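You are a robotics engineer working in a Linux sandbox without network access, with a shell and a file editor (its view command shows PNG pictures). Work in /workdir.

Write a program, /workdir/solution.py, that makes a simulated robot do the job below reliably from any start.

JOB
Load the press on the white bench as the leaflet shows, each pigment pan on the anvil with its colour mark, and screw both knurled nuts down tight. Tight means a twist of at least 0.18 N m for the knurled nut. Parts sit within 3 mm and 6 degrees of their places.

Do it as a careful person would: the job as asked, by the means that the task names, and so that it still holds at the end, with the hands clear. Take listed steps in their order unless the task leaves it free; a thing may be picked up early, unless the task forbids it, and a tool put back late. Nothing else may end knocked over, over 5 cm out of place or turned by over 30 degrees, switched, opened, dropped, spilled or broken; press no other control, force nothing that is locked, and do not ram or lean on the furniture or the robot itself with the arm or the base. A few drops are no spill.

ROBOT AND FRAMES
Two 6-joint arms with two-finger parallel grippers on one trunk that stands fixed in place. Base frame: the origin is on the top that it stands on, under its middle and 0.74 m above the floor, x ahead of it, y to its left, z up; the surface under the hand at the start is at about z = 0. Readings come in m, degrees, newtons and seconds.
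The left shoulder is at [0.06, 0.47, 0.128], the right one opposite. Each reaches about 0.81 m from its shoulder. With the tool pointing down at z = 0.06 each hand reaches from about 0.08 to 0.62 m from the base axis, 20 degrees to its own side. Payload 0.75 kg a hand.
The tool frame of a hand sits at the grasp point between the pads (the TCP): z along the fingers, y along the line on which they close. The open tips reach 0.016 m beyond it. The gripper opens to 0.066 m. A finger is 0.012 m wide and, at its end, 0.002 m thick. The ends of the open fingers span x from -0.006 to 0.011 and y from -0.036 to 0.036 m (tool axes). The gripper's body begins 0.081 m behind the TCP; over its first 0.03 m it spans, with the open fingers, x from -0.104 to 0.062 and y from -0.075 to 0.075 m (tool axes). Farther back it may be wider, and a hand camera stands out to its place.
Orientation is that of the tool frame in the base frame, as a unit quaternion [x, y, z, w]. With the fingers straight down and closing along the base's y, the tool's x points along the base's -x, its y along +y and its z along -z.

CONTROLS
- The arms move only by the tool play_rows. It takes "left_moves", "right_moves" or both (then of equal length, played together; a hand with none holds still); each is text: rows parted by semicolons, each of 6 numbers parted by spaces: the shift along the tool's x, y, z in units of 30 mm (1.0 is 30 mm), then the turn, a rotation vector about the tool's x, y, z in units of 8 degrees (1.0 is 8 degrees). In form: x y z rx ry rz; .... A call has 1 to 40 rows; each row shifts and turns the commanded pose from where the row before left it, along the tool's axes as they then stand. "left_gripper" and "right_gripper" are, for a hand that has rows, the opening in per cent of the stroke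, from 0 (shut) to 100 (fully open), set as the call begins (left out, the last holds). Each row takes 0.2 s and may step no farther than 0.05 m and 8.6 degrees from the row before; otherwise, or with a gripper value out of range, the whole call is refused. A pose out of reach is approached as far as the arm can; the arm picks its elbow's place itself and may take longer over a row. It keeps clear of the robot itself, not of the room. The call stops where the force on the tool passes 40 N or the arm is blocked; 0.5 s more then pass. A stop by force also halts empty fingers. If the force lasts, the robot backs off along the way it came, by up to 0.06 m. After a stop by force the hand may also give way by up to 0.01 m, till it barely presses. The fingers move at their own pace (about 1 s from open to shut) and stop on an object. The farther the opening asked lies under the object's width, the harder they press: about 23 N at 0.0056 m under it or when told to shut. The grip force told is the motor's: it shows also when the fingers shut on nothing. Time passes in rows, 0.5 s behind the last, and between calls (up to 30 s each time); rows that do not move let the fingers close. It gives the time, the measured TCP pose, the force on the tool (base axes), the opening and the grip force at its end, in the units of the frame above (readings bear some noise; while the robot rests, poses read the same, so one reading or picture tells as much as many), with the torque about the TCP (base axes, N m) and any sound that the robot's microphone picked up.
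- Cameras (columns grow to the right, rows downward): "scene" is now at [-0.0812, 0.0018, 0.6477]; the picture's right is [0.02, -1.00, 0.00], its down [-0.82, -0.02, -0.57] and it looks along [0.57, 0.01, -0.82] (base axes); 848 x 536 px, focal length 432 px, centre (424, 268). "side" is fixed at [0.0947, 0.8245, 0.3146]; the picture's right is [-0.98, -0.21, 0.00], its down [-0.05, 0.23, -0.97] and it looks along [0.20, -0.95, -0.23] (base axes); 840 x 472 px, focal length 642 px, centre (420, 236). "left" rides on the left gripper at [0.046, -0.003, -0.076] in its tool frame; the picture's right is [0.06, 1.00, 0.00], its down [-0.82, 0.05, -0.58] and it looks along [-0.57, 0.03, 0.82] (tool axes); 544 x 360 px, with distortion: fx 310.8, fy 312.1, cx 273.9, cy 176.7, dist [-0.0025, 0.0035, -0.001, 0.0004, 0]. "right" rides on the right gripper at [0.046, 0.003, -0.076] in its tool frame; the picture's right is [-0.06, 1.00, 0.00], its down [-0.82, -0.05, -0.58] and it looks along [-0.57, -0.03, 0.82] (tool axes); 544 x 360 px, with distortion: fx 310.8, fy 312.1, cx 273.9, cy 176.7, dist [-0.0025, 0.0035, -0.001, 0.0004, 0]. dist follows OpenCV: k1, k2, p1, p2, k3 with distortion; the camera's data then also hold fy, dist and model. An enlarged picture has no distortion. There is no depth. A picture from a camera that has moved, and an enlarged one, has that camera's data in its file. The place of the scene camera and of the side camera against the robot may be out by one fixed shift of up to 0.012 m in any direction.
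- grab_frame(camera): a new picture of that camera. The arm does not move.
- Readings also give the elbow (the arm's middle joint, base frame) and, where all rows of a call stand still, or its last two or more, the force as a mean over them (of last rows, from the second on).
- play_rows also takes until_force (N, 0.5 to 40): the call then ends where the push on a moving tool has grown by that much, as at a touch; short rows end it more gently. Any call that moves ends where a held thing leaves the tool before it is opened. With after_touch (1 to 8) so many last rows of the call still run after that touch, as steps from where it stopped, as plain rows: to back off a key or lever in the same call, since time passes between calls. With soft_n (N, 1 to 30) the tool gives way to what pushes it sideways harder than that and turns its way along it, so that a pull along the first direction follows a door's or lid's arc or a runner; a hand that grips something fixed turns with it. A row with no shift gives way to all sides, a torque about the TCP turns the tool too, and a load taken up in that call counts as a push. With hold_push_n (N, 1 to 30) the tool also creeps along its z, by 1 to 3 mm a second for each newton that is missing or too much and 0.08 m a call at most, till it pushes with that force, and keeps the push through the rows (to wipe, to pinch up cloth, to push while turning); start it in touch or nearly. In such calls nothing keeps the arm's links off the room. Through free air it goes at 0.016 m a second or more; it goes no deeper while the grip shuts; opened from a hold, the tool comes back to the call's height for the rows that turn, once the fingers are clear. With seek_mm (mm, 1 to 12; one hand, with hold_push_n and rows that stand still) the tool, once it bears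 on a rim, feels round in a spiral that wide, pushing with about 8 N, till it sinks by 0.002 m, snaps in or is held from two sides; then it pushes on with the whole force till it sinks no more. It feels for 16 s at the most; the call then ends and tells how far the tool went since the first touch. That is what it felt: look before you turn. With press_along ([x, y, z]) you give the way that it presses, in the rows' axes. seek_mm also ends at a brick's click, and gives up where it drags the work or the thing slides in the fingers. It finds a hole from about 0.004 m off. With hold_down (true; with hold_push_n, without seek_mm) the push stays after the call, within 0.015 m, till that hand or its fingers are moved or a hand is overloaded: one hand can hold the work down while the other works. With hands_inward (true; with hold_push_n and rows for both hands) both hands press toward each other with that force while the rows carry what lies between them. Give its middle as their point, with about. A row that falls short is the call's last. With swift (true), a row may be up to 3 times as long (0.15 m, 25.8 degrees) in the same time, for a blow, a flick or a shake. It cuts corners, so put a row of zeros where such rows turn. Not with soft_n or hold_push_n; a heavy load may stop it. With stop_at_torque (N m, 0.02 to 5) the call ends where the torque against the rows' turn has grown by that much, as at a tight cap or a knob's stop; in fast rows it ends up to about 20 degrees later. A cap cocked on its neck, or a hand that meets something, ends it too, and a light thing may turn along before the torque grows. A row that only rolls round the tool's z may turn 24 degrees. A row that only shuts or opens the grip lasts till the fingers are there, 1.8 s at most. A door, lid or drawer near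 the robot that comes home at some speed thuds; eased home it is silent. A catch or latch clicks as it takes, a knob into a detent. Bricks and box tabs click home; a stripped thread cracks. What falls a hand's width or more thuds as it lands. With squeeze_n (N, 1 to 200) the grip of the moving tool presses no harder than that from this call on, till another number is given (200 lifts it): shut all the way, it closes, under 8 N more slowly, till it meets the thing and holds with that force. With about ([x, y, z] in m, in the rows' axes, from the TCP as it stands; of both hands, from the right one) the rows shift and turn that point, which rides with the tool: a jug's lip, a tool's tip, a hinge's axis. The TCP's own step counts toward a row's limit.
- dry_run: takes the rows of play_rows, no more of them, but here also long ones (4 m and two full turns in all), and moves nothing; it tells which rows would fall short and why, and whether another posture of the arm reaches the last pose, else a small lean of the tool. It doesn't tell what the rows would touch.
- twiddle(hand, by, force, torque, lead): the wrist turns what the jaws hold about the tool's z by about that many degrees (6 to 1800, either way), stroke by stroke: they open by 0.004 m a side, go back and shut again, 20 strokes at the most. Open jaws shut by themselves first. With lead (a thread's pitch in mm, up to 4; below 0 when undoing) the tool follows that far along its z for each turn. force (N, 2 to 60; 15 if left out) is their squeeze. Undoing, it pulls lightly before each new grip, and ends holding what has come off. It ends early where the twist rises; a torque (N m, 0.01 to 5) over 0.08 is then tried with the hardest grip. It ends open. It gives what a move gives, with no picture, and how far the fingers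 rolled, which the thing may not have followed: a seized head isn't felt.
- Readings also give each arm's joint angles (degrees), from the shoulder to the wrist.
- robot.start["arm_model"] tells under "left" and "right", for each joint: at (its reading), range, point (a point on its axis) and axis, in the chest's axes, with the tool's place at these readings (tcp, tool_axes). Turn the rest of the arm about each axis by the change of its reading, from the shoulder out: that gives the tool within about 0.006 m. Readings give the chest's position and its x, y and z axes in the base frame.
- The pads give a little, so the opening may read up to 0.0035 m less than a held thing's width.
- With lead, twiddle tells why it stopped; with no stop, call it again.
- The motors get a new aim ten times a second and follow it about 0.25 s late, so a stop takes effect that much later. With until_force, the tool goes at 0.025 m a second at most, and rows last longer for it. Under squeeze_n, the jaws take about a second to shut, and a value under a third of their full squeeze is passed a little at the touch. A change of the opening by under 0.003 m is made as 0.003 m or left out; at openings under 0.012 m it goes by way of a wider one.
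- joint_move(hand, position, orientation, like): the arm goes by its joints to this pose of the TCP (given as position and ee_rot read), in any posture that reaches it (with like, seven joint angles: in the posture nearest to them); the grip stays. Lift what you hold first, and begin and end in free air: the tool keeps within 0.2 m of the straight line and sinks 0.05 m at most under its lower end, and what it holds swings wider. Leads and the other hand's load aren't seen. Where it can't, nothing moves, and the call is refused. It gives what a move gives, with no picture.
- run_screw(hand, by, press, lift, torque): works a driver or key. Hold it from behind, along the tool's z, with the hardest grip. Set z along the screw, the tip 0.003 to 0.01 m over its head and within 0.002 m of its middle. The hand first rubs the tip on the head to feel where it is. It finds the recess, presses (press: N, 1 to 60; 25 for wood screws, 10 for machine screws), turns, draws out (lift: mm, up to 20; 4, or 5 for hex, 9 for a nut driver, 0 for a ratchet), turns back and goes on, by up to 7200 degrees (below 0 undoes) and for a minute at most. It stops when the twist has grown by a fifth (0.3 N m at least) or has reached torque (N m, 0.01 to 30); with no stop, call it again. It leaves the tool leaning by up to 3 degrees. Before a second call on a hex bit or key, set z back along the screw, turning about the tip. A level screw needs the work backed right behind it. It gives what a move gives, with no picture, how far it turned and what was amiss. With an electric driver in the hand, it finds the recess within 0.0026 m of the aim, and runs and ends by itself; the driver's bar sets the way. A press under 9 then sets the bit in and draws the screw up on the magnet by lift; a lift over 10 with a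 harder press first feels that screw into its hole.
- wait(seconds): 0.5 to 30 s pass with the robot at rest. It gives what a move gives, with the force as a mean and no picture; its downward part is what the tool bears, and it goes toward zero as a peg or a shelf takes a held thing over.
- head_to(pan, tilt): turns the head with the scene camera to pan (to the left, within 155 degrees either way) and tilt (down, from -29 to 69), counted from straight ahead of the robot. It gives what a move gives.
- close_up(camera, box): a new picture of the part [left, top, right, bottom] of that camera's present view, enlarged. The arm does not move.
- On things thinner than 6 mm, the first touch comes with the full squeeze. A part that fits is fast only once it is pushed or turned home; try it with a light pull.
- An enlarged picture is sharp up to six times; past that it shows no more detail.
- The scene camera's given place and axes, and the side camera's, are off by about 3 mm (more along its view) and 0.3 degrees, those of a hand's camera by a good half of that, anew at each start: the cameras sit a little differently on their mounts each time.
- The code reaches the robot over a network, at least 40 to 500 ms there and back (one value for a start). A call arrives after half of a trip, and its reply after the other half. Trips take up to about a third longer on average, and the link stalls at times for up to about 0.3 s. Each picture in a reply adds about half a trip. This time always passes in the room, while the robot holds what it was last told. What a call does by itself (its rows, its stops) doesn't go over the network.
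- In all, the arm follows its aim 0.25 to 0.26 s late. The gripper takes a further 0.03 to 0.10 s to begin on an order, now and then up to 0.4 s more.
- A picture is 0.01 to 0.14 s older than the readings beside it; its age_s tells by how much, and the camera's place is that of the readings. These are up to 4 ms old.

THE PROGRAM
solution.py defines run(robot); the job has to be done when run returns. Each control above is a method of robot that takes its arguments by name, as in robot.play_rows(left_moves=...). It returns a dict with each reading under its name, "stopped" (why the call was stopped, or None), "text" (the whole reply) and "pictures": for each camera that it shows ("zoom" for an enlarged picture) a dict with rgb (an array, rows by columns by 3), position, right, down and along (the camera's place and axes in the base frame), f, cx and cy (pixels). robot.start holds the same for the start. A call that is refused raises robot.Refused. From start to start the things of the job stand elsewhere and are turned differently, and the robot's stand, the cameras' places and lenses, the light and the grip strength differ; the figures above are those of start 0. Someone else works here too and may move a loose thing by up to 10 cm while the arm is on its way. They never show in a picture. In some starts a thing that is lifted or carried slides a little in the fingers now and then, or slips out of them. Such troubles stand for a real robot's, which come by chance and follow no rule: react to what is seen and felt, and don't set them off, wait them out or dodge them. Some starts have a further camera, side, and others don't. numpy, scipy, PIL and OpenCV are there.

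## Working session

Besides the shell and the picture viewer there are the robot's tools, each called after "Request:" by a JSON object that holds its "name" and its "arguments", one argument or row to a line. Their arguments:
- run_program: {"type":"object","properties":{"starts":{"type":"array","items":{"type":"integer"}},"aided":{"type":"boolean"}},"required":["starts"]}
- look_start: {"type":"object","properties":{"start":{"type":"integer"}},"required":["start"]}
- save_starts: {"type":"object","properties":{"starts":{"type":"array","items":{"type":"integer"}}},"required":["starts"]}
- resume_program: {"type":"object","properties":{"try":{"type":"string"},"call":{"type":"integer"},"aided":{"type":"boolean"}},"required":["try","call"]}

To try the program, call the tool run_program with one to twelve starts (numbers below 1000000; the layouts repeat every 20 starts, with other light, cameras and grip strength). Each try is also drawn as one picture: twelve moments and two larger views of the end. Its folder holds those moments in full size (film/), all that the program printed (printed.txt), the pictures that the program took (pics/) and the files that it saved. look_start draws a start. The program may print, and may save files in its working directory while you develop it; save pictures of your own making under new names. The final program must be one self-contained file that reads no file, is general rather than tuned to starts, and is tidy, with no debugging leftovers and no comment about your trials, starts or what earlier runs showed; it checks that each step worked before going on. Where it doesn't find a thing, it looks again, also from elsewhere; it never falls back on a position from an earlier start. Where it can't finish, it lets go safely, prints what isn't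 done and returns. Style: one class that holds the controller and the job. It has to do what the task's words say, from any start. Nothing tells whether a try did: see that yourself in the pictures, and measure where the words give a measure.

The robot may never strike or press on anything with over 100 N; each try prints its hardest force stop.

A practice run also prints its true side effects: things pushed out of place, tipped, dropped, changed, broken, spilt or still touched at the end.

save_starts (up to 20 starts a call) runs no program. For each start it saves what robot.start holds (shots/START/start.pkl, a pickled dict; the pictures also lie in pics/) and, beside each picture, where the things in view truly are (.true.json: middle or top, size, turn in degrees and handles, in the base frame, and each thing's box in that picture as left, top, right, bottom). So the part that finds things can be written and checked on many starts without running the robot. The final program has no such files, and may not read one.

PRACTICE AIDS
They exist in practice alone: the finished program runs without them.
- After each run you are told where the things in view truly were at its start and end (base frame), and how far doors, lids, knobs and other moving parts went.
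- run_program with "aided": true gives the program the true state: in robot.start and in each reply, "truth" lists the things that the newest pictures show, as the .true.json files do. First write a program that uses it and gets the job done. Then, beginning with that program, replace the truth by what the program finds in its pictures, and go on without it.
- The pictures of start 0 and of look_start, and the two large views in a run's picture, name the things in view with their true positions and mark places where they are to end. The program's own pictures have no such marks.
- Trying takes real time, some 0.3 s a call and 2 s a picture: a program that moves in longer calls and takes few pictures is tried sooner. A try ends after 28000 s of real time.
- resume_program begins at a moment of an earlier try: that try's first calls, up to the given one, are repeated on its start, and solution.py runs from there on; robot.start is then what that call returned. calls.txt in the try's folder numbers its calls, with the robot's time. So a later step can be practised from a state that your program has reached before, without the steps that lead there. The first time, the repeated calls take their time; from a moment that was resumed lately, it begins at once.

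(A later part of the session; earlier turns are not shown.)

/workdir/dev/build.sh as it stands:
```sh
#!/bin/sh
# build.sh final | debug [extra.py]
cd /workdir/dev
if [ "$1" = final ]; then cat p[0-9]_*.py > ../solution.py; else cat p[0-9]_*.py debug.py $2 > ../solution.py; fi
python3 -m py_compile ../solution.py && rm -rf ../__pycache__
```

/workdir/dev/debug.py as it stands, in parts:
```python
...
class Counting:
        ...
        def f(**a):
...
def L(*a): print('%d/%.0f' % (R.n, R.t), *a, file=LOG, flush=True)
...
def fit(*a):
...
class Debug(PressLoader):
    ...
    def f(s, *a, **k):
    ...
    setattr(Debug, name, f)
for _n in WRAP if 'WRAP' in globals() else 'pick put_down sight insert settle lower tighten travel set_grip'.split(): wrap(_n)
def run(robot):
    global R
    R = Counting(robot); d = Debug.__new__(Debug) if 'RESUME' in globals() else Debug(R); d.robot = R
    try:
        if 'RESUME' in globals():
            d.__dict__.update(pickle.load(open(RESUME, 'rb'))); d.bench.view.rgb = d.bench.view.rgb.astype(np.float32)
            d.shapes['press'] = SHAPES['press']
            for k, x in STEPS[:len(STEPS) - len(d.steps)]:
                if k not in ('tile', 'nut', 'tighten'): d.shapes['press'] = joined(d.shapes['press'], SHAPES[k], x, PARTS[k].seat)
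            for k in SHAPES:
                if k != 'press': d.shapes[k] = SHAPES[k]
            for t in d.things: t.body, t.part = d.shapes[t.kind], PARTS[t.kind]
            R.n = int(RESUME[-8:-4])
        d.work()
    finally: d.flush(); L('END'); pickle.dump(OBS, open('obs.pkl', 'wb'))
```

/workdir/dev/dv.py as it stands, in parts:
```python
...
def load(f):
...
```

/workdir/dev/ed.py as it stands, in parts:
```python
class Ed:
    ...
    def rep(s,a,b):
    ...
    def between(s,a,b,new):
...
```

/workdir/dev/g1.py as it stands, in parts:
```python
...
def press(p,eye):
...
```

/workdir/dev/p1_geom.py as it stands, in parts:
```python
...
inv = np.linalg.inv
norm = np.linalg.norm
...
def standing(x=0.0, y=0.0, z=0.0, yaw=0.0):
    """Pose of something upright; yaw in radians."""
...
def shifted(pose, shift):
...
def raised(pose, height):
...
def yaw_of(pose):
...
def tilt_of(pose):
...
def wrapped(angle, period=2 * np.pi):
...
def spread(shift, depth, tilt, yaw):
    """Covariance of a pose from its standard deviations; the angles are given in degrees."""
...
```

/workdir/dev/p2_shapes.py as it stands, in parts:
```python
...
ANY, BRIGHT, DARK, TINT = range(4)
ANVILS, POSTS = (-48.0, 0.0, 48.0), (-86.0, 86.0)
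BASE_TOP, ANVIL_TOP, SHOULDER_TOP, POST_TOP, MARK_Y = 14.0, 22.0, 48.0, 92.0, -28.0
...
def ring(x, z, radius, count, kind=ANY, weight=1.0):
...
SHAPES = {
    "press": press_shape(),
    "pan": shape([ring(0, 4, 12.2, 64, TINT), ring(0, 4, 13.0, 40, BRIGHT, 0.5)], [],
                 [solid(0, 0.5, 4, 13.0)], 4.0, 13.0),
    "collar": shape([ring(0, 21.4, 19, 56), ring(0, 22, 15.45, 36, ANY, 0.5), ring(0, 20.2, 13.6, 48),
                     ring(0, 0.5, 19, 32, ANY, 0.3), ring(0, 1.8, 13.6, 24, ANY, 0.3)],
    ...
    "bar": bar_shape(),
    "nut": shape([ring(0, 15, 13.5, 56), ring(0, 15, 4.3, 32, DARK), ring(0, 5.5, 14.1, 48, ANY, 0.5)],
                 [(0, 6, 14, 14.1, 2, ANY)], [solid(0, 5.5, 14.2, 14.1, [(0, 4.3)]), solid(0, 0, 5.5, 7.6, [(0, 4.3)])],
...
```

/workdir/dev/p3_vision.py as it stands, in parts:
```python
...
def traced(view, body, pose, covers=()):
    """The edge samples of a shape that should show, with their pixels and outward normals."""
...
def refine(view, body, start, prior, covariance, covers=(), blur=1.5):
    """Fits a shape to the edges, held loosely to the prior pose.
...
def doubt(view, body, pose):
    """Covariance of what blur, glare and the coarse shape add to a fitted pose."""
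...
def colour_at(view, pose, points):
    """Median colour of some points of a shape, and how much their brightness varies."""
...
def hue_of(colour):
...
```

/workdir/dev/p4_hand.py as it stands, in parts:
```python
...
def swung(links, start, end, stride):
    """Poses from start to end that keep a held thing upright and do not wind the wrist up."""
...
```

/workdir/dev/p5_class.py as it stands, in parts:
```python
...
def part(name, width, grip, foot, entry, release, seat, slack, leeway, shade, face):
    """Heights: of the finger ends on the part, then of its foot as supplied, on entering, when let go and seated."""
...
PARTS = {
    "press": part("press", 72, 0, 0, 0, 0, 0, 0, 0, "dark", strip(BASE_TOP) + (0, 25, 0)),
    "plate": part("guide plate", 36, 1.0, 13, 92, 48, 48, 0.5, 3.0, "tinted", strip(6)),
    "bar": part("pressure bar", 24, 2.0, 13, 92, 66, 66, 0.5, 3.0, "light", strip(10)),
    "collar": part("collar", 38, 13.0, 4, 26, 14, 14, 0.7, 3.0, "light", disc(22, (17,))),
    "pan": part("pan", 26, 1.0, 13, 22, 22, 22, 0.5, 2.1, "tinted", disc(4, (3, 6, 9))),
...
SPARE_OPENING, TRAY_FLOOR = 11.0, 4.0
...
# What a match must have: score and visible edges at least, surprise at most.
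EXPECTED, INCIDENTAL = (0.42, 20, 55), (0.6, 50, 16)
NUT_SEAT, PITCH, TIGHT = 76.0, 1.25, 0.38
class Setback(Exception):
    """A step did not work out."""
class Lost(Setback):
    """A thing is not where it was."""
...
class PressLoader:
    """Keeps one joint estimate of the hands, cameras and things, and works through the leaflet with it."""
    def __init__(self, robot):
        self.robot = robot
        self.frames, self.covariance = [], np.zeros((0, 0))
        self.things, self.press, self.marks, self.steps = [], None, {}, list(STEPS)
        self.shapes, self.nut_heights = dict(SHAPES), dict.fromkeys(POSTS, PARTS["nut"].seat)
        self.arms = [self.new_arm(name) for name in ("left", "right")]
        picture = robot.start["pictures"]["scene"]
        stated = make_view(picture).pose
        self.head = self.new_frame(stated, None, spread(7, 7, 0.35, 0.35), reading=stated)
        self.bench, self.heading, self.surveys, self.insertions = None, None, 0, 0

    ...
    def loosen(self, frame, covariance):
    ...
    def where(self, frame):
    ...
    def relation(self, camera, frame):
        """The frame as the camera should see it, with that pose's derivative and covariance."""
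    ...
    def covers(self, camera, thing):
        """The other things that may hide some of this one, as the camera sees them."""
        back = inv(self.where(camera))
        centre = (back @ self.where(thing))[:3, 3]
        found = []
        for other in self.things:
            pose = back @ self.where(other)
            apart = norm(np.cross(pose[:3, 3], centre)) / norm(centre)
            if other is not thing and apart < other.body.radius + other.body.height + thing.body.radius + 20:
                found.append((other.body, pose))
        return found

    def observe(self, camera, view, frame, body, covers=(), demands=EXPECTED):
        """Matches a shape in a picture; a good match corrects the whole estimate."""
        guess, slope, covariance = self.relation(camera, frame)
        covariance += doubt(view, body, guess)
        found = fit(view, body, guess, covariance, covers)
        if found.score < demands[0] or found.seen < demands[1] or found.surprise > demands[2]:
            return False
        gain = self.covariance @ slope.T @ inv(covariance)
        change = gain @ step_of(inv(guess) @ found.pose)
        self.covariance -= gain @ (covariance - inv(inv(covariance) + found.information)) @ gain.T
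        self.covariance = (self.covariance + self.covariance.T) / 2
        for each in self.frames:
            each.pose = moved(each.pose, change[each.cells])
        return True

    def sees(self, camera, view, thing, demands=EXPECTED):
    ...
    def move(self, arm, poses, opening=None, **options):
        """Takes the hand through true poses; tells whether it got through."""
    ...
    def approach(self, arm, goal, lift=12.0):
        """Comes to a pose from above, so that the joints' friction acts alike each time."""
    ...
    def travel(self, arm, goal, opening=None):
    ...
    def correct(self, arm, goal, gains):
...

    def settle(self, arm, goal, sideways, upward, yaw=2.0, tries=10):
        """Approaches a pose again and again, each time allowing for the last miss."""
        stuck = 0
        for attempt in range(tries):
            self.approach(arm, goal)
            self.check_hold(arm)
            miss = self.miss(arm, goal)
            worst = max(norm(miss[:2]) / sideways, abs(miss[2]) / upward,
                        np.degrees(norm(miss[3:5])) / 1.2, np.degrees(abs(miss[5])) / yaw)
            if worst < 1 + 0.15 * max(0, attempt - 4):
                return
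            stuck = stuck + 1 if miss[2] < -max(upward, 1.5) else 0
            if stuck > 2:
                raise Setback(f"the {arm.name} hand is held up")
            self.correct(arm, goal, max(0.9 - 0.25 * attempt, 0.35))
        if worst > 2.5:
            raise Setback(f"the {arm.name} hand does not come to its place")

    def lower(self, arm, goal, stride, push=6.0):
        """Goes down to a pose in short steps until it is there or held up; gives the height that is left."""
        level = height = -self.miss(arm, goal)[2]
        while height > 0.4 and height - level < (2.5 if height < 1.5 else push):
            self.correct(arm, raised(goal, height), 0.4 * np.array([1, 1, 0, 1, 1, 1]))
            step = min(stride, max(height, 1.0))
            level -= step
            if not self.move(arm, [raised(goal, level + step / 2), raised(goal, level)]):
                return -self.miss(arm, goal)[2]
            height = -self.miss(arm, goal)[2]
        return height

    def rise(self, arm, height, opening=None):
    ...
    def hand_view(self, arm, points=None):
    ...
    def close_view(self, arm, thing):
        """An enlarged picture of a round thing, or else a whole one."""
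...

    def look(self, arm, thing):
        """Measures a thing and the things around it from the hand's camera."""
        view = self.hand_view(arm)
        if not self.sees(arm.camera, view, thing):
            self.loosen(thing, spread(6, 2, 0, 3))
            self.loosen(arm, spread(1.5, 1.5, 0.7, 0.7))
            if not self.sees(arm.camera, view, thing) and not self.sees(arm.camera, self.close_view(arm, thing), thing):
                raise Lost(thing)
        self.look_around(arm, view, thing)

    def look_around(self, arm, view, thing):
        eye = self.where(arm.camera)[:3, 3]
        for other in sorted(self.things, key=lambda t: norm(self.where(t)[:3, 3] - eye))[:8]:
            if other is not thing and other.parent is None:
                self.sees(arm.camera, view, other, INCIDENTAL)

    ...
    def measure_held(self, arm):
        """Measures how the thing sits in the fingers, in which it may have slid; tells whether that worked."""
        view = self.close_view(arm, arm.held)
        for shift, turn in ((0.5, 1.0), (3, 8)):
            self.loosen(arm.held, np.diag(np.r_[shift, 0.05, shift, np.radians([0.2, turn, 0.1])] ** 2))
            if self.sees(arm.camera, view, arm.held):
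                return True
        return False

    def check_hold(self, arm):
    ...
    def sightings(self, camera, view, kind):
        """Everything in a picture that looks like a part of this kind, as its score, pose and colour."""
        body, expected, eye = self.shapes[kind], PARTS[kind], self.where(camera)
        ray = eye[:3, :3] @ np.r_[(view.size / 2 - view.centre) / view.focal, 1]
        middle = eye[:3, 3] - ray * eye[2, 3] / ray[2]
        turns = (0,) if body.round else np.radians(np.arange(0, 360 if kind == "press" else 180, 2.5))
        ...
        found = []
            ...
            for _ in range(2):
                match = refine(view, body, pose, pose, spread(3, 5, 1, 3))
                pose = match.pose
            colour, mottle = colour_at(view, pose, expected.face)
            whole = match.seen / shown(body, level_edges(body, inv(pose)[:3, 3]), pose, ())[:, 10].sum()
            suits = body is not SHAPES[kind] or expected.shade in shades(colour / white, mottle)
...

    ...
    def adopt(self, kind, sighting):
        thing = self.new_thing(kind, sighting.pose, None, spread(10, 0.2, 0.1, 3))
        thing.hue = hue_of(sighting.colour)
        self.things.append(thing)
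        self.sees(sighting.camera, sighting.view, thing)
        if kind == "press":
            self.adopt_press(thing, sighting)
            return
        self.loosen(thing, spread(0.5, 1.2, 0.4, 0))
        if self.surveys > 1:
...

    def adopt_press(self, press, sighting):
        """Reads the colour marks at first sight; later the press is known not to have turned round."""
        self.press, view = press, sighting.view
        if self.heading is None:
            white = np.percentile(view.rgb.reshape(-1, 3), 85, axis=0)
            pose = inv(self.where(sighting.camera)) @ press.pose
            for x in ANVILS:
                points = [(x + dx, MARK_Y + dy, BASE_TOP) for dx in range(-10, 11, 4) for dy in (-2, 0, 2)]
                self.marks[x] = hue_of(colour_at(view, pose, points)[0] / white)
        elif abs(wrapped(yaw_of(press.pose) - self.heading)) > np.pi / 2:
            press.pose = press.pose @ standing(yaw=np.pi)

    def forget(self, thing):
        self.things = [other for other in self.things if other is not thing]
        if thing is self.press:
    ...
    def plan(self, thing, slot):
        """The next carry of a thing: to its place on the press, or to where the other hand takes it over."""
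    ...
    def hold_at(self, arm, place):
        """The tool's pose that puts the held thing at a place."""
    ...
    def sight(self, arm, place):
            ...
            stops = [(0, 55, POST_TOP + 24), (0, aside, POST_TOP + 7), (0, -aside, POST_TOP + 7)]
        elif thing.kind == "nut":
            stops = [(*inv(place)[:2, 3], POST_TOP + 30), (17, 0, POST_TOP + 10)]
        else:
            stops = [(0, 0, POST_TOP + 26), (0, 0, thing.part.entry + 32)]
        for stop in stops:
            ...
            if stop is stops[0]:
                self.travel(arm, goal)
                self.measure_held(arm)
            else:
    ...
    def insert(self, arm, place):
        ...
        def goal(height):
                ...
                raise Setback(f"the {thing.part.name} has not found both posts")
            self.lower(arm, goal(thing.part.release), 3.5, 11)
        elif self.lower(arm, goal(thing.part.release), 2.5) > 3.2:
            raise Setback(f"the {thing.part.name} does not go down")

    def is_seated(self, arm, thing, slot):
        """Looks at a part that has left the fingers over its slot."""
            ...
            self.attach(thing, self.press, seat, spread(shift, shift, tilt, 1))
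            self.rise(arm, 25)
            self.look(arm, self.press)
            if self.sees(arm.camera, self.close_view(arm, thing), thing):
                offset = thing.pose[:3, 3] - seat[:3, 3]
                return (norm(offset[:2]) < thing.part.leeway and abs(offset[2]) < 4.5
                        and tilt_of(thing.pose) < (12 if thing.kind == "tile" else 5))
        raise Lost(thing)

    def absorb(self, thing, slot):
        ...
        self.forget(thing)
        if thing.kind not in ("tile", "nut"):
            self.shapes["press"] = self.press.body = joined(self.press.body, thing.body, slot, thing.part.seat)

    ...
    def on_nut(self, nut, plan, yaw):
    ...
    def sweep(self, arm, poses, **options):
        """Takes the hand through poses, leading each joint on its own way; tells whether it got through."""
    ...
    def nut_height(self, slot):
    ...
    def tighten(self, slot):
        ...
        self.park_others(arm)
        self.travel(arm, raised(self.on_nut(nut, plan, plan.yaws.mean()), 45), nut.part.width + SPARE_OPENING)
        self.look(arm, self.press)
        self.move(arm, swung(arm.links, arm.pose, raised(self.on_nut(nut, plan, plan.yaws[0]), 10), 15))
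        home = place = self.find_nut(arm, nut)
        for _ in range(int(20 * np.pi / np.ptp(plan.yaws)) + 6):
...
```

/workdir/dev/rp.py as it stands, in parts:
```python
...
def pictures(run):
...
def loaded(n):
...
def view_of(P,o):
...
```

View /tmp/m.png

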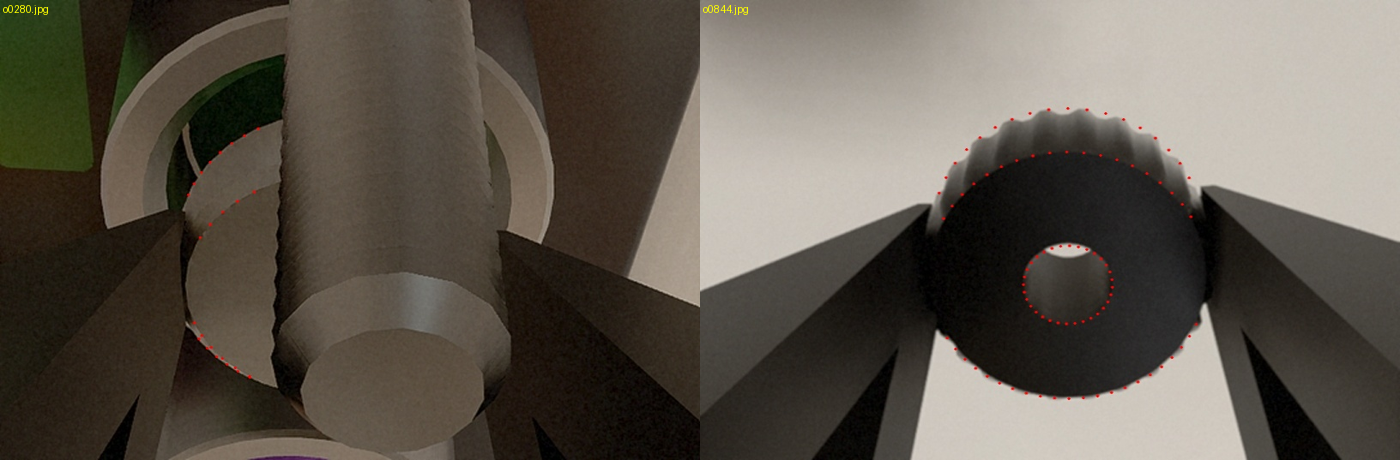

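```bash
cd /workdir/dev; cat p1_geom.py p4_hand.py; cat res.sh; python3 - <<'E'
from ed import Ed
with Ed('rp.py') as e:
    e.between("def pictures(run):","@cache","""def pictures(run):
    return {int(os.path.basename(f).split('_')[0])-1:f[:-4] for f in glob.glob(run+'/pics/*.png')}
""")
E
head -12 rp.py; cat ed.py; head -12 dv.py
```

```text
"""Loads the three-pan press. Lengths are in millimetres and poses are 4x4 matrices."""
from functools import cache
from itertools import permutations, product
from math import cos, sin
from types import SimpleNamespace as Record

import cv2
import numpy as np
from scipy.spatial.transform import Rotation

inv = np.linalg.inv
norm = np.linalg.norm


# ---------------------------------------------------------------- poses

def rigid(rotation=None, position=(0, 0, 0)):
    pose = np.eye(4)
    if rotation is not None:
        pose[:3, :3] = rotation
    pose[:3, 3] = position
    return pose


def turned(rotvec):
    return cv2.Rodrigues(np.array(rotvec, float))[0]


def rotvec_of(matrix):
    return Rotation.from_matrix(matrix[:3, :3]).as_rotvec()


def standing(x=0.0, y=0.0, z=0.0, yaw=0.0):
    """Pose of something upright; yaw in radians."""
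    return rigid(turned([0, 0, yaw]), (x, y, z))


def nudge(step):
    """Pose of a shift and a rotation vector."""
    return rigid(turned(step[3:]), step[:3])


def step_of(pose):
    return np.r_[pose[:3, 3], rotvec_of(pose)]


def moved(pose, twist):
    """The pose shifted and turned about its own origin, both in the axes in which it is given."""
    return rigid(turned(twist[3:]) @ pose[:3, :3], pose[:3, 3] + twist[:3])


def twist_between(start, end):
    return np.r_[end[:3, 3] - start[:3, 3], rotvec_of(end[:3, :3] @ start[:3, :3].T)]


def shifted(pose, shift):
    return rigid(pose[:3, :3], pose[:3, 3] + shift)


def raised(pose, height):
    return shifted(pose, (0, 0, height))


def apply(pose, points):
    return np.asarray(points, float) @ pose[:3, :3].T + pose[:3, 3]


def yaw_of(pose):
    return np.arctan2(pose[1, 0], pose[0, 0])


def tilt_of(pose):
    return np.degrees(np.arccos(np.clip(pose[2, 2], -1, 1)))


def wrapped(angle, period=2 * np.pi):
    return (angle + period / 2) % period - period / 2


def spread(shift, depth, tilt, yaw):
    """Covariance of a pose from its standard deviations; the angles are given in degrees."""
    return np.diag(np.r_[shift, shift, depth, np.radians([tilt, tilt, yaw])] ** 2)



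# ---------------------------------------------------------------- the arm and the hand

FULL_OPENING = 66.0
EASY_BEND, LEAST_BEND = 36.0, 25.0
LIFT = np.array([0.3, 1, 1, -2])
UP, DOWN = np.sign(LIFT), -np.sign(LIFT)


def arm_links(model, chest):
    shoulder, elbow, wrist = np.array(model["point"])[[1, 3, 5]] * 1000
    return Record(shoulder=shoulder + chest, upper=norm(elbow - shoulder), fore=norm(wrist - elbow),
                  hand=norm(np.array(model["tcp"]) * 1000 - wrist))


def wrist_from_shoulder(links, tool):
    return tool[:3, 3] - links.hand * tool[:3, 2] - links.shoulder


def posture(links, tool):
    """Bend of the elbow, pitch and roll of the wrist in degrees; the bend is 0 beyond reach."""
    ray = wrist_from_shoulder(links, tool)
    bend = np.arccos(np.clip((ray @ ray - links.upper ** 2 - links.fore ** 2) / (2 * links.upper * links.fore), -1, 1))
    dip = np.arctan2(links.upper * sin(bend), links.fore + links.upper * cos(bend))
    forearm = turned(np.array([-ray[1], ray[0], 0]) / norm(ray[:2]) * dip) @ ray / norm(ray)
    x, y, z = forearm @ tool[:3, :3]
    return np.degrees([bend, np.arctan2(np.hypot(x, y), z), np.arctan2(-y, -x)])


def within_reach(links, tool, bend):
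    """The pose, drawn towards the shoulder as far as is needed to keep the elbow bent."""
    ray = wrist_from_shoulder(links, tool)
    longest = links.upper ** 2 + links.fore ** 2 + 2 * links.upper * links.fore * cos(np.radians(bend))
    excess = max(0.0, 1 - np.sqrt(max(longest - ray[2] ** 2, 1.0)) / norm(ray[:2]))
    return shifted(tool, -excess * ray * (1, 1, 0))


def joint_angles(links, tool):
    """The angles of base, shoulder, elbow and wrist in degrees, counted leftward and upward."""
    ray, bend = wrist_from_shoulder(links, tool), np.radians(posture(links, tool)[0])
    shoulder = np.arctan2(ray[2], norm(ray[:2])) + np.arctan2(links.fore * sin(bend), links.upper + links.fore * cos(bend))
    pitch = np.arctan2(tool[2, 2], tool[:2, 2] @ ray[:2] / norm(ray[:2]))
    return np.degrees([np.arctan2(ray[1], ray[0]), shoulder, -bend, pitch - shoulder + bend])


def swing(links, tool, turns):
    """The pose after these four joints have turned by so many degrees."""
    base, shoulder = np.radians(joint_angles(links, tool)[:2])
    across = np.array([sin(base), -cos(base), 0])
    elbow = links.upper * np.array([cos(shoulder) * cos(base), cos(shoulder) * sin(base), sin(shoulder)])
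    joints = ((0, np.array([0, 0, 1])), (0, across), (elbow, across), (wrist_from_shoulder(links, tool), across))
    for (point, axis), turn in reversed(list(zip(joints, np.radians(turns)))):
        centre = links.shoulder + point
        tool = rigid(turned(turn * axis), centre) @ shifted(tool, -centre)
    return tool


def led(links, tool, ways, lift=0.0):
    """The command for a pose, or for a lift above it, that leads the joints against friction on their ways."""
    reach = norm(tool[:2, 3] - links.shoulder[:2])
    ahead, back = np.array([(0.2, 0.0055 * max(reach - 230, 0), 0.5, 0.0), (-0.15, -0.45, -0.2, -0.2)])
    lead = (ahead + back) / 2 + ways * (ahead - back) / 2
    return swing(links, tool, lead + np.degrees(lift / (reach + 260)) * LIFT)


def bearing(links, position):
    return np.arctan2(position[1] - links.shoulder[1], position[0] - links.shoulder[0])


def swivel(links, tool):
    """How far the hand is turned about the vertical from the arm's own direction."""
    return wrapped(np.arctan2(-tool[0, 1], tool[1, 1]) - bearing(links, tool[:3, 3]))


def swung(links, start, end, stride):
    """Poses from start to end that keep a held thing upright and do not wind the wrist up."""
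    swivels = np.array([swivel(links, start), swivel(links, end)])
    headings = swivels + [bearing(links, start[:3, 3]), bearing(links, end[:3, 3])]
    first, last = (standing(yaw=-yaw) @ rigid(pose[:3, :3]) for yaw, pose in zip(headings, (start, end)))
    lean = rotvec_of(inv(first) @ last)
    count = int(max(norm(end[:3, 3] - start[:3, 3]) / stride,
                    (abs(headings[1] - headings[0]) + norm(lean)) / np.radians(7))) + 1
    poses = []
    for share in np.arange(1, count + 1) / count:
        position = start[:3, 3] + share * (end[:3, 3] - start[:3, 3])
        yaw = bearing(links, position) + np.interp(share, (0, 1), swivels)
        poses.append(standing(*position, yaw) @ first @ rigid(turned(share * lean)))
    return poses


def straight(start, end, stride):
    twist = twist_between(start, end)
    count = int(max(norm(twist[:3]) / stride, norm(twist[3:]) / np.radians(7.5))) + 1
    return [moved(start, twist * k / count) for k in range(1, count + 1)]


def holding(height, lean):
    """Pose of the tool in the frame of a part whose axis meets the finger ends at that height."""
    turn = turned([0, -np.radians(lean), 0]) @ np.diag([-1.0, 1, -1])
    return rigid(turn, (0, 0, height)) @ rigid(None, (-TIP_MIDDLE - np.clip(lean / 12, -2, 2), 0, -TIP_Z))


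@cache
def hand_points(opening):
    """Points on those sides of the fingers, rail, camera and bracket that can meet something."""
    points = []
    for z in np.arange(TIP_Z, -66, -4.0):
        half, thick = (np.interp(-z, (-TIP_Z, 20, 36, 47, 66), sizes)
                       for sizes in ((5, 12.5, 17, 25, 26), (1.5, 17.5, 25, 34, 38)))
        xs, ys = np.linspace(-half, half, int(half / 3) + 2), np.linspace(0, thick, int(thick / 6) + 2)
        rim = [(x, y) for x in xs for y in ys if abs(x) == half or y in (0, thick)]
        points += [on_finger((TIP_MIDDLE + x, y, z), side, opening) for x, y in rim for side in (-1, 1)]
    for low, high, half, z in ((-26, 30, 75, -68), (34, 62, 14, -64), (-108, -30, 24, -95)):
        points += [(x, y, z) for x in np.linspace(low, high, (high - low) // 7 + 1)
                   for y in np.linspace(-half, half, half // 4 + 1)]
    return np.array(points)
#!/bin/sh
# res.sh RUN CALL [extra.py]
cd /workdir/dev; echo "RESUME = '/workdir/runs/$1/state$(printf %04d $2).pkl'" > /tmp/extra.py; [ -n "$3" ] && cat $3 >> /tmp/extra.py; ./build.sh debug /tmp/extra.py
# replay observations: rp.py RUN kind [from to [draw]]
from dv import *
def pictures(run):
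    return {int(os.path.basename(f).split('_')[0])-1:f[:-4] for f in glob.glob(run+'/pics/*.png')}
@cache
def loaded(n):
    b=SHAPES['press']
    for k,x in STEPS[:n]:
        if k not in ('tile','nut','tighten'): b=joined(b,SHAPES[k],x,PARTS[k].seat)
    return b
def view_of(P,o):
    v=make_view(load(P[o['n']]))
class Ed:
    def __init__(s,f): s.f=f; s.s=open(f).read()
    def rep(s,a,b):
        assert a in s.s, a
        s.s=s.s.replace(a,b); return s
    def between(s,a,b,new):
        i=s.s.index(a); j=s.s.index(b,i+1) if b else len(s.s); s.s=s.s[:i]+new+s.s[j:]; return s
    def __enter__(s): return s
    def __exit__(s,t,*a):
        if t is None: open(s.f,'w').write(s.s)
import os,json,pickle,glob,sys,time
D=os.path.dirname(os.path.abspath(__file__))
exec(''.join(open(f).read() for f in sorted(glob.glob(D+'/p[0-9]_*.py'))))
from PIL import Image
np.set_printoptions(precision=2, suppress=True, linewidth=200)
def load(f):
    d=json.load(open(f+'.json')); d['rgb']=np.array(Image.open(f+'.png').convert('RGB')); return d
def draw(v,items,sc=1,text=''):
    im=v.rgb.astype(np.uint8).copy(); edge=v.free-cv2.erode(v.free,np.ones((3,3))); im[edge>0]=(255,0,0)
    im=cv2.resize(im,None,fx=sc,fy=sc,interpolation=cv2.INTER_CUBIC if sc>1 else cv2.INTER_AREA)
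    for k,(body,pose,covers) in enumerate(items):
        for u in (traced(v,body,pose,covers).pixels+.5)*sc-.5: cv2.circle(im,(int(u[0]*16),int(u[1]*16)),12,[(0,255,255),(255,255,0),(0,255,0)][k%3],-1,cv2.LINE_AA,4)
```

```bash
cd /workdir/dev; python3 - <<'E'
from ed import Ed
with Ed('p2_shapes.py') as e:
    e.rep("ring(0, 15, 4.3, 32, DARK)","ring(0, 15, 4.3, 32)")
with Ed('p4_hand.py') as e:
    e.rep('''def holding(height, lean):''','''def vantage(tool):
    """The pose drawn back, where the tool leans, so far that it points at what lay under it."""
    return shifted(tool, tool[:3, 2] * (1, 1, 0) * (tool[2, 3] - 55) / tool[2, 2])


def holding(height, lean):''')
with Ed('p5_class.py') as e:
    e.rep("EXPECTED, INCIDENTAL = (0.42, 20, 55), (0.6, 50, 16)","EXPECTED, STRAYED, INCIDENTAL = (0.42, 20, 55), (0.48, 40, 55), (0.6, 50, 16)")
    e.rep('dict(SHAPES), dict.fromkeys(POSTS, PARTS["nut"].seat)','dict(SHAPES), {}')
    e.rep('''        centre = (back @ self.where(thing))[:3, 3]
        found = []
''','''        centre = (back @ self.where(thing))[:3, 3]
        found = self.nuts_on(back @ thing.pose) if thing is self.press else []
''')
    e.rep('''    def observe(self''','''    def nuts_on(self, press_pose):
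        return [(SHAPES["nut"], press_pose @ standing(slot, 0, self.nut_height(slot))) for slot in self.nut_heights]

    def observe(self''')
    e.between('''    def look(self, arm, thing):''','''    def look_around''','''    def shows(self, arm, view, thing):
        """Whether so much of a thing should be in a picture that it cannot be missed."""
        pose = self.relation(arm.camera, thing)[0]
        return traced(view, thing.body, pose, self.covers(arm.camera, thing)).weights.sum() > 45

    def look(self, arm, thing):
        """Measures a thing and the things around it from the hand's camera."""
        view = self.hand_view(arm)
        if not self.sees(arm.camera, view, thing) and (thing is not self.press or self.shows(arm, view, thing)):
            self.loosen(thing, spread(6, 2, 0, 3))
            self.loosen(arm, spread(1.5, 1.5, 0.7, 0.7))
            demands = STRAYED if thing is self.press else EXPECTED
            if not (self.sees(arm.camera, view, thing, demands)
                    or self.sees(arm.camera, self.close_view(arm, thing), thing, demands)):
                raise Lost(thing)
        self.look_around(arm, view, thing)

''')
    e.rep('''        """Measures how the thing sits in the fingers, in which it may have slid; tells whether that worked."""''','''        """Measures how the thing sits in the fingers, in which it may have slid; tells whether all seems well."""''')
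    e.rep('''            if self.sees(arm.camera, view, arm.held):
                return True''','''            if self.sees(arm.camera, view, arm.held) or not self.shows(arm, view, arm.held):
                return True''')
    e.rep('''                match = refine(view, body, pose, pose, spread(3, 5, 1, 3))
                pose = match.pose''','''                covers = self.nuts_on(pose) if kind == "press" else ()
                match = refine(view, body, pose, pose, spread(3, 5, 1, 3), covers)
                pose = match.pose''')
    e.rep("pose, ())[:, 10].sum()","pose, covers)[:, 10].sum()")
    e.rep('''        thing.hue = hue_of(sighting.colour)
        self.things.append(thing)
        self.sees(sighting.camera, sighting.view, thing)
        if kind == "press":
            self.adopt_press(thing, sighting)
            return
''','''        thing.hue = hue_of(sighting.colour)
        self.things.append(thing)
        if kind == "press":
            self.adopt_press(thing, sighting)
            return
        self.sees(sighting.camera, sighting.view, thing)
''')
    e.between('''        self.press, view = press, sighting.view''','''    def forget''','''        self.press, view = press, sighting.view
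        if self.heading is not None and abs(wrapped(yaw_of(press.pose) - self.heading)) > np.pi / 2:
            press.pose = press.pose @ standing(yaw=np.pi)
        self.sees(sighting.camera, view, press)
        if self.heading is None:
            white = np.percentile(view.rgb.reshape(-1, 3), 85, axis=0)
            pose = inv(self.where(sighting.camera)) @ press.pose
            for x in ANVILS:
                points = [(x + dx, MARK_Y + dy, BASE_TOP) for dx in range(-10, 11, 4) for dy in (-2, 0, 2)]
                self.marks[x] = hue_of(colour_at(view, pose, points)[0] / white)

''')
    e.between('''    def settle(self''','''    def lower(self''','''    def settle(self, arm, goal, sideways, upward, yaw=2.0, tries=15):
        """Approaches a pose again and again, each time allowing for the last miss."""
        pressed = 0
        for attempt in range(tries):
            self.approach(arm, goal)
            self.check_hold(arm)
            miss, gain = self.miss(arm, goal), max(0.9 - 0.25 * attempt, 0.35)
            worst = max(norm(miss[:2]) / sideways, abs(miss[2]) / upward,
                        np.degrees(norm(miss[3:5])) / 1.2, np.degrees(abs(miss[5])) / yaw)
            if worst < 1 + 0.13 * max(0, attempt - 4):
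                return
            if miss[2] < -max(upward, 1.5) and pressed > 4:
                raise Setback(f"the {arm.name} hand is held up")
            pressed = pressed - gain * miss[2] if miss[2] < -max(upward, 1.5) else 0
            self.correct(arm, goal, gain)
        if worst > 3:
            raise Setback(f"the {arm.name} hand does not come to its place")

''')
    e.rep('''                self.travel(arm, goal)
                self.measure_held(arm)''','''                self.travel(arm, vantage(goal))
                self.measure_held(arm)''')
    e.rep('''            self.lower(arm, goal(thing.part.release), 3.5, 11)
''','''            self.slide_down(arm, goal(thing.part.release))
''')
    e.rep('''    def is_seated(self''','''    def slide_down(self, arm, goal):
        """Takes a long part down the posts, sliding it to and fro where it rests on the ends of their threads."""
        for axis in (0, 1, 0, 1):
            left = self.lower(arm, goal, 3.5, 7)
            if left < 1.5:
                return
            pushing, way = raised(goal, left - 4), self.press.pose[:3, axis]
            self.sweep(arm, [shifted(pushing, 3 * sin(angle) * way) for angle in np.linspace(0, 2 * np.pi, 17)])

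    def is_seated(self''')
    e.rep('''                offset = thing.pose[:3, 3] - seat[:3, 3]
                return (norm(offset[:2]) < thing.part.leeway and abs(offset[2]) < 4.5
                        and tilt_of(thing.pose) < (12 if thing.kind == "tile" else 5))''','''                offset = thing.pose[:3, 3] - seat[:3, 3]
                high = not thing.body.round and offset[2] + POSTS[1] * abs(thing.pose[2, 0]) > 2.6
                return (norm(offset[:2]) < thing.part.leeway and abs(offset[2]) < 4.5 and not high
                        and tilt_of(thing.pose) < (12 if thing.kind == "tile" else 5))''')
    e.rep('''        if thing.kind not in ("tile", "nut"):
''','''        if thing.kind == "nut":
            self.nut_heights[slot] = thing.part.seat
        elif thing.kind != "tile":
''')
    e.rep('''        self.travel(arm, raised(self.on_nut(nut, plan, plan.yaws.mean()), 45), nut.part.width + SPARE_OPENING)
''','''        self.travel(arm, vantage(raised(self.on_nut(nut, plan, plan.yaws.mean()), 45)), nut.part.width + SPARE_OPENING)
''')
    e.rep('''        self.move(arm, swung(arm.links, arm.pose, raised(self.on_nut(nut, plan, plan.yaws[0]), 10), 15))
''','''        self.travel(arm, raised(self.on_nut(nut, plan, plan.yaws[0]), 10))
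''')
    e.rep('''        self.rise(arm, 25)
        self.look(arm, self.press)
        self.loosen(nut''','''        self.travel(arm, vantage(raised(arm.pose, 30)))
        self.look(arm, self.press)
        self.loosen(nut''')
with Ed('debug.py') as e:
    e.rep("            R.n = int(RESUME[-8:-4])","            d.nut_heights = {x: z for x, z in d.nut_heights.items() if ('nut', x) not in d.steps}\n            R.n = int(RESUME[-8:-4])")
    e.rep("'pick put_down sight insert settle","'pick put_down sight insert slide_down settle")
E
cat > t7.py <<'E'
# refit press views with nut covers / nut views: t7.py RUN kind from to
from rp import *
np.set_printoptions(precision=1, suppress=True, linewidth=200)
run,kind=sys.argv[1:3]; a,b=map(int,sys.argv[3:5]); P=pictures(run); out=[]
for o in pickle.load(open(run+'/obs.pkl','rb')):
    if o['kind']==kind and a<=o['n']<=b and o['score']>.25:
        v=view_of(P,o); cov=[(SHAPES[k] if k!='press' else loaded(o['loaded']),p) for k,p in o['covers']]; body=loaded(o['loaded']) if kind=='press' else SHAPES[kind]
        if kind=='press':
            n=o['loaded']; nuts={}
            if n>14: nuts[-86]=84 if n==15 and o['n']<int(sys.argv[5]) else 76
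            if n>16: nuts[86]=76
            cov+=[(SHAPES['nut'],o['guess']@standing(x,0,z)) for x,z in nuts.items()]
        f=fit(v,body,o['guess'],o['cov']+doubt(v,body,o['guess']),cov)
        out.append('%d:%.2f>%.2f/%d(%.1f)'%(o['n'],o['score'],f.score,f.seen,norm((inv(o['pose'])@f.pose)[:3,3])))
print(' '.join(out))
E
python3 t7.py ../runs/027_start7 press 676 1040 700; python3 t7.py ../runs/027_start6 press 453 700 470; python3 t7.py ../runs/027_start7 nut 639 760;  python3 t7.py ../runs/027_start7 nut 830 900; python3 t7.py ../runs/027_start6 nut 425 500
```

```text
Traceback (most recent call last):
  File "/workdir/dev/t7.py", line 7, in <module>
    v=view_of(P,o); cov=[(SHAPES[k] if k!='press' else loaded(o['loaded']),p) for k,p in o['covers']]; body=loaded(o['loaded']) if kind=='press' else SHAPES[kind]
  File "/workdir/dev/rp.py", line 12, in view_of
    v=make_view(load(P[o['n']]))
                     ~^^^^^^^^
KeyError: 832
Traceback (most recent call last):
  File "/workdir/dev/t7.py", line 7, in <module>
    v=view_of(P,o); cov=[(SHAPES[k] if k!='press' else loaded(o['loaded']),p) for k,p in o['covers']]; body=loaded(o['loaded']) if kind=='press' else SHAPES[kind]
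  File "/workdir/dev/rp.py", line 12, in view_of
    v=make_view(load(P[o['n']]))
                     ~^^^^^^^^
KeyError: 456
Traceback (most recent call last):
  File "/workdir/dev/t7.py", line 7, in <module>
    v=view_of(P,o); cov=[(SHAPES[k] if k!='press' else loaded(o['loaded']),p) for k,p in o['covers']]; body=loaded(o['loaded']) if kind=='press' else SHAPES[kind]
  File "/workdir/dev/rp.py", line 12, in view_of
    v=make_view(load(P[o['n']]))
                     ~^^^^^^^^
KeyError: 642
Traceback (most recent call last):
  File "/workdir/dev/t7.py", line 7, in <module>
    v=view_of(P,o); cov=[(SHAPES[k] if k!='press' else loaded(o['loaded']),p) for k,p in o['covers']]; body=loaded(o['loaded']) if kind=='press' else SHAPES[kind]
  File "/workdir/dev/rp.py", line 12, in view_of
    v=make_view(load(P[o['n']]))
                     ~^^^^^^^^
KeyError: 830
Traceback (most recent call last):
  File "/workdir/dev/t7.py", line 7, in <module>
    v=view_of(P,o); cov=[(SHAPES[k] if k!='press' else loaded(o['loaded']),p) for k,p in o['covers']]; body=loaded(o['loaded']) if kind=='press' else SHAPES[kind]
  File "/workdir/dev/rp.py", line 12, in view_of
    v=make_view(load(P[o['n']]))
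                     ~^^^^^^^^
KeyError: 427
```

```bash
cd /workdir/dev; python3 - <<'E'
from ed import Ed
with Ed('rp.py') as e:
    e.between("def pictures(run):","@cache","""def pictures(run):
    pics=sorted([f[:-4] for f in glob.glob(run+'/pics/*.png') if '/000_' not in f],key=lambda f:int(os.path.basename(f).split('_')[0]))
    calls=[int(l.split()[0]) for l in open(run+'/calls.txt') if 'grab_frame' in l or 'close_up' in l]
    return dict(zip(calls[::-1],pics[::-1]))
""")
E
python3 t7.py ../runs/027_start7 press 676 1040 700; python3 t7.py ../runs/027_start6 press 453 700 470; python3 t7.py ../runs/027_start7 nut 639 760;  python3 t7.py ../runs/027_start7 nut 830 900; python3 t7.py ../runs/027_start6 nut 425 500
```

```text
679:0.47>0.78/29(2.8) 832:0.42>0.82/34(1.1) 871:0.67>0.76/108(0.0) 873:0.72>0.75/212(0.0) 874:0.77>0.77/93(0.0) 879:0.73>0.77/195(0.1) 886:0.74>0.77/244(0.0) 889:0.66>0.75/279(0.1) 995:0.55>0.76/60(0.4) 998:0.44>0.76/22(4.6) 1013:0.32>0.38/25(12.3) 1013:0.30>0.08/46(27.2) 1014:0.28>0.06/44(20.5) 1021:0.45>0.17/60(54.3) 1023:0.52>0.82/30(5.4) 1037:0.32>0.25/22(9.9) 1037:0.36>0.14/35(11.7) 1038:0.28>0.12/31(17.2)
456:0.41>0.52/80(0.4) 456:0.41>0.52/80(0.2) 457:0.39>0.52/82(1.2) 464:0.69>0.84/48(4.3) 466:0.52>0.49/80(2.6) 540:0.62>0.85/69(1.8) 553:0.70>0.71/104(0.0) 555:0.72>0.72/145(0.0) 556:0.78>0.78/64(0.0) 560:0.74>0.74/104(0.0) 571:0.73>0.73/115(0.0) 575:0.44>0.51/114(0.5) 652:0.61>0.77/97(0.3) 655:0.53>0.70/70(0.2) 664:0.55>0.76/67(0.2)
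642:0.73>0.73/99(0.1) 644:0.72>0.72/103(0.0) 650:0.75>0.76/80(0.0) 660:0.72>0.72/80(0.0) 676:0.63>0.63/103(0.1) 681:0.64>0.65/103(0.0) 688:0.52>0.61/103(0.4) 694:0.52>0.60/103(0.4) 699:0.52>0.60/103(0.3) 704:0.49>0.58/103(0.3) 710:0.51>0.59/103(0.5) 716:0.53>0.60/103(0.4) 721:0.53>0.60/103(0.3) 727:0.54>0.60/103(0.2) 732:0.52>0.58/103(0.0) 737:0.55>0.57/103(0.4) 745:0.57>0.59/103(0.0) 750:0.57>0.59/103(0.0) 756:0.57>0.59/103(0.1)
830:0.53>0.57/103(0.8) 833:0.51>0.55/103(0.4) 836:0.71>0.71/103(0.1) 838:0.60>0.60/103(0.0) 844:0.41>0.60/82(2.0) 844:0.41>0.61/82(2.3) 858:0.58>0.58/101(0.2) 861:0.62>0.65/101(3.8) 864:0.55>0.64/102(0.4) 870:0.56>0.71/82(1.4) 878:0.65>0.74/82(0.2) 887:0.60>0.63/103(0.4) 891:0.59>0.61/103(0.2) 898:0.56>0.63/103(0.5)
427:0.78>0.78/103(0.0) 430:0.73>0.74/103(0.0) 435:0.67>0.71/81(0.0) 442:0.71>0.72/82(0.0) 453:0.55>0.62/103(0.8) 466:0.30>0.35/20(7.2) 468:0.49>0.66/103(0.4) 476:0.53>0.74/102(1.2) 483:0.54>0.74/102(1.2) 490:0.52>0.71/102(1.0) 497:0.54>0.69/102(0.3)
```

```bash
cd /workdir/dev; cat > /tmp/x1.py <<'E'
_sd = PressLoader.slide_down
def slide_down(s, arm, goal):
    rng = np.random.default_rng(1)
    for k in range(9):
        a = k * 2.4
        off = s.press.pose[:3, :3] @ (1.8 * np.array([cos(a), sin(a), 0]))
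        base = s.hold_at(arm, s.press.pose @ standing(0, 0, arm.held.part.release, np.pi * round(yaw_of(inv(s.press.pose) @ s.where(arm.held)) / np.pi)))
        g = shifted(base, off)
        L('NOTE trial', k, off)
        _sd(s, arm, g)
        L('NOTE left %.1f' % -s.miss(arm, g)[2])
        s.rise(arm, 82 - s.where(arm.held)[2, 3] + 3)
        s.measure_held(arm); s.loosen(s.press, spread(1.5, .01, .01, .6)); s.look(arm, s.press)
    raise SystemExit
Debug.slide_down = slide_down
E
./res.sh 027_start7 411 /tmp/x1.py
```

```text
(no output)
```

Request:
{"name": "resume_program", "arguments": {
  "try": "runs/027_start7",
  "call": 411
}}

```text
start 7: the program ran to its end; ended at 1199 s after 245 calls; force stops 0; side effects: pr guide is still touched; picture: runs/028_start7/film.png
truly, at the start (base frame, m): three pan press middle [0.337, 0.082, 0.046], turned 126.0 degrees; pan of loose green pigment middle [0.279, 0.285, 0.015], turned -88.0 degrees; die collar middle [0.353, 0.432, 0.015], turned -88.0 degrees; pressing tile middle [0.433, 0.435, 0.014], turned -88.0 degrees; brass plunger middle [0.264, -0.155, 0.021], turned -87.0 degrees; pan of loose purple pigment middle [0.273, 0.428, 0.015], turned -88.0 degrees; die collar middle [0.356, 0.36, 0.015], turned -88.0 degrees; pressing tile middle [0.436, 0.363, 0.014], turned -88.0 degrees; brass plunger middle [0.267, -0.215, 0.021], turned -87.0 degrees; pan of loose orange pigment middle [0.276, 0.357, 0.015], turned -88.0 degrees; die collar middle [0.359, 0.288, 0.015], turned -88.0 degrees; pressing tile middle [0.439, 0.291, 0.014], turned -88.0 degrees; brass plunger middle [0.271, -0.275, 0.021], turned -87.0 degrees; guide plate middle [0.384, -0.208, 0.022], turned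 -87.0 degrees; pressure bar middle [0.452, -0.204, 0.018], turned -87.0 degrees; knurled nut middle [0.318, -0.172, 0.012], turned -87.0 degrees
truly, at the end (base frame, m): three pan press middle [0.337, 0.083, 0.046], turned 125.0 degrees; pan of loose green pigment middle [0.364, 0.044, 0.024], turned -100.0 degrees; die collar middle [0.309, 0.121, 0.025], turned -141.0 degrees; pressing tile middle [0.309, 0.12, 0.029], turned -136.0 degrees; brass plunger middle [0.364, 0.044, 0.049], turned -141.0 degrees; pan of loose purple pigment middle [0.337, 0.082, 0.024], turned -143.0 degrees; die collar middle [0.337, 0.082, 0.025], turned -82.0 degrees; pressing tile middle [0.337, 0.081, 0.029], turned -129.0 degrees; brass plunger middle [0.337, 0.082, 0.049], turned -96.0 degrees; pan of loose orange pigment middle [0.309, 0.12, 0.024], turned -113.0 degrees; die collar middle [0.364, 0.043, 0.025], turned -82.0 degrees; pressing tile middle [0.363, 0.044, 0.029], turned -99.0 degrees; brass plunger middle [0.309, 0.121, 0.049], turned 8.0 degrees; guide plate middle [0.336, 0.083, 0.102], turned -54.0 degrees; pressure bar middle [0.452, -0.204, 0.018], turned -87.0 degrees; knurled nut middle [0.318, -0.172, 0.012], turned -87.0 degrees
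```

```bash
cd /workdir; python3 dev/sm.py runs/028_start7 460 700 'NOTE|lower ->|sweep|held|SETB|!!' | cut -c1-110
```

```text
471/908 lower -> 0.6
471/908 NOTE left 0.6
473/910 held [-0.1 0.3 -0.8 0.7 0.2 0.3]
474/910 NOTE trial 1 [-0.2 -1.8 -0.]
481/919 lower -> 22.6
482/924 sweep [-0.2 -1.5 -4. 0.1 -0.1 -0.1] F [3.4 -4.3 3.4] T 0.01 w34.9 True
485/927 lower -> 22.4
486/931 sweep [-0.4 -1.4 -4. -0.4 -0.1 -0.] F [-9.5 16.7 9.6] T -0.02 w34.9 True
489/935 lower -> 22.3
490/939 sweep [-0.9 0.2 -3.8 0.1 0.1 -0.1] F [5. -4.9 3.2] T -0.06 w34.9 True
493/942 lower -> 21.9
494/947 sweep [-1. 0.4 -4.1 0.2 0.1 -0.1] F [-3.4 9.1 9.5] T -0.05 w34.9 True
494/947 NOTE left 22.0
496/948 held [0.4 0.3 -1.2 0.8 0.4 0.3]
497/948 NOTE trial 2 [1.4 1.2 0.]
503/956 lower -> 22.2
504/960 sweep [1.5 1.3 -4.1 0.4 0. 0.2] F [3.4 -6.2 3.4] T 0.06 w34.9 True
507/964 lower -> 22.1
508/968 sweep [1.4 1.2 -4. 0.1 0.1 0.2] F [-7.5 8.8 10.3] T 0.03 w34.9 True
510/970 lower -> 22.2
511/974 sweep [1.5 1.3 -4. 0.1 -0.2 0.2] F [3.8 -7.1 -0.2] T 0.08 w34.9 True
514/978 lower -> 21.9
515/982 sweep [1.2 1.2 -4.1 0.2 0. 0.2] F [-8. 7.3 7.5] T 0.06 w34.9 True
515/982 NOTE left 22.1
517/984 held [0.6 0.3 -1.6 0.8 0.6 0.2]
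518/984 NOTE trial 3 [-1.8 0.1 0.]
530/999 lower -> 1.0
530/999 NOTE left 1.0
532/1001 held [0.6 0.3 -1.7 0.9 0.7 0.1]
533/1001 NOTE trial 4 [1.3 -1.3 -0.]
541/1011 lower -> 22.8
542/1015 sweep [0. -0.1 -4. -0.1 -0.1 0.] F [3.9 -6. 2.1] T -0.01 w34.9 True
545/1019 lower -> 22.6
546/1023 sweep [-0.1 0. -4.1 0.3 -0.1 0.] F [-5.9 9.7 7.6] T 0.01 w34.9 True
549/1026 lower -> 22.6
550/1031 sweep [-0.1 0.1 -4.1 0.1 0.1 0.] F [6.1 -9.2 0.7] T -0.07 w34.9 True
553/1034 lower -> 22.5
554/1038 sweep [-0.1 0. -4.1 -0.1 -0. 0.] F [-8.7 14.6 3.9] T -0.04 w34.9 True
554/1038 NOTE left 22.6
556/1040 held [0.7 0.3 -2.1 0.8 0.6 0.1]
557/1040 NOTE trial 5 [-0.1 1.8 0.]
560/1045 lower -> 34.7
561/1049 sweep [-1. 2.2 -4.5 0.7 0.4 0.1] F [13.3 -20.2 -4.2] T -0.01 w34.9 True
564/1053 lower -> 34.9
565/1057 sweep [-0.5 1.6 -4.4 0.2 -0.1 0.1] F [5.5 -8. -0.5] T 0.06 w34.9 True
569/1062 lower -> 28.4
570/1066 sweep [1.2 -2.2 -5.3 -0.8 -0.3 0.3] F [11.9 -18.4 -4.9] T -0.06 w34.9 True
581/1079 lower -> 1.0
581/1079 NOTE left 1.0
583/1081 held [0.6 0.3 -2.3 0.8 0.4 0.1]
584/1081 NOTE trial 6 [-1.2 -1.4 -0.]
592/1091 lower -> 23.0
593/1095 sweep [-0.9 -1.4 -4.1 -0.1 -0.1 -0.] F [5.9 -7.1 1.1] T -0.02 w34.9 True
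596/1099 lower -> 22.9
597/1103 sweep [-1. -1.5 -4. -0.3 -0.1 -0.1] F [-2.4 6.7 7.7] T -0.06 w34.9 True
600/1106 lower -> 22.8
601/1111 sweep [-1.2 -0.8 -3.9 0. -0.1 -0.1] F [6.2 -4.5 1.3] T -0.04 w34.9 True
604/1114 lower -> 22.6
605/1118 sweep [-1.4 -0.8 -4. -0.2 0. -0.1] F [-2.2 7.5 8.3] T -0.10 w34.9 True
605/1118 NOTE left 22.6
607/1120 held [0.8 0.3 -2.5 0.8 0.2 0.2]
608/1120 NOTE trial 7 [1.8 0.2 -0.]
611/1124 lower -> 38.2
612/1128 sweep [1.8 1.9 -4.2 0.1 -0.1 0.] F [5.1 -6.5 1.2] T -0.02 w34.9 True
619/1137 lower -> 23.0
620/1141 sweep [0.9 1.6 -4. 0.2 -0.4 0.2] F [-4.8 5.1 4.2] T 0.06 w34.9 True
623/1144 lower -> 22.9
624/1149 sweep [0.7 1.5 -4.5 0.1 0.3 0.2] F [7.1 -11.8 -1.8] T 0.06 w34.9 True
627/1152 lower -> 22.9
628/1156 sweep [0.7 1.3 -4.1 0. -0.2 0.1] F [-7.2 7.2 1.3] T 0.06 w34.9 True
628/1156 NOTE left 23.1
630/1158 held [0.8 0.3 -2.8 0.8 0.2 0.1]
631/1158 NOTE trial 8 [-1.5 1. 0.]
640/1170 lower -> 15.9
641/1174 sweep [-0.6 -0.2 -6.4 0.4 0.3 0.] F [10.2 -14. -2.7] T 0.02 w34.9 True
645/1178 lower -> 11.9
646/1183 sweep [-0.4 0.1 -4.1 -0. 0. 0.] F [0.8 0.7 -0.5] T -0.04 w34.9 True
649/1186 lower -> 9.1
650/1190 sweep [-0.4 -0. -7.5 0.3 0.1 -0.1] F [10.6 -13.7 -2.] T 0.05 w34.9 True
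652/1193 lower -> 13.2
653/1197 sweep [-0.7 -0.2 -6.2 -0.1 -0.4 -0.1] F [-6. 9.4 -1.7] T -0.01 w34.9 True
653/1197 NOTE left 15.4
655/1199 held [0.7 0.3 -2.8 0.8 0.4 0.1]
```

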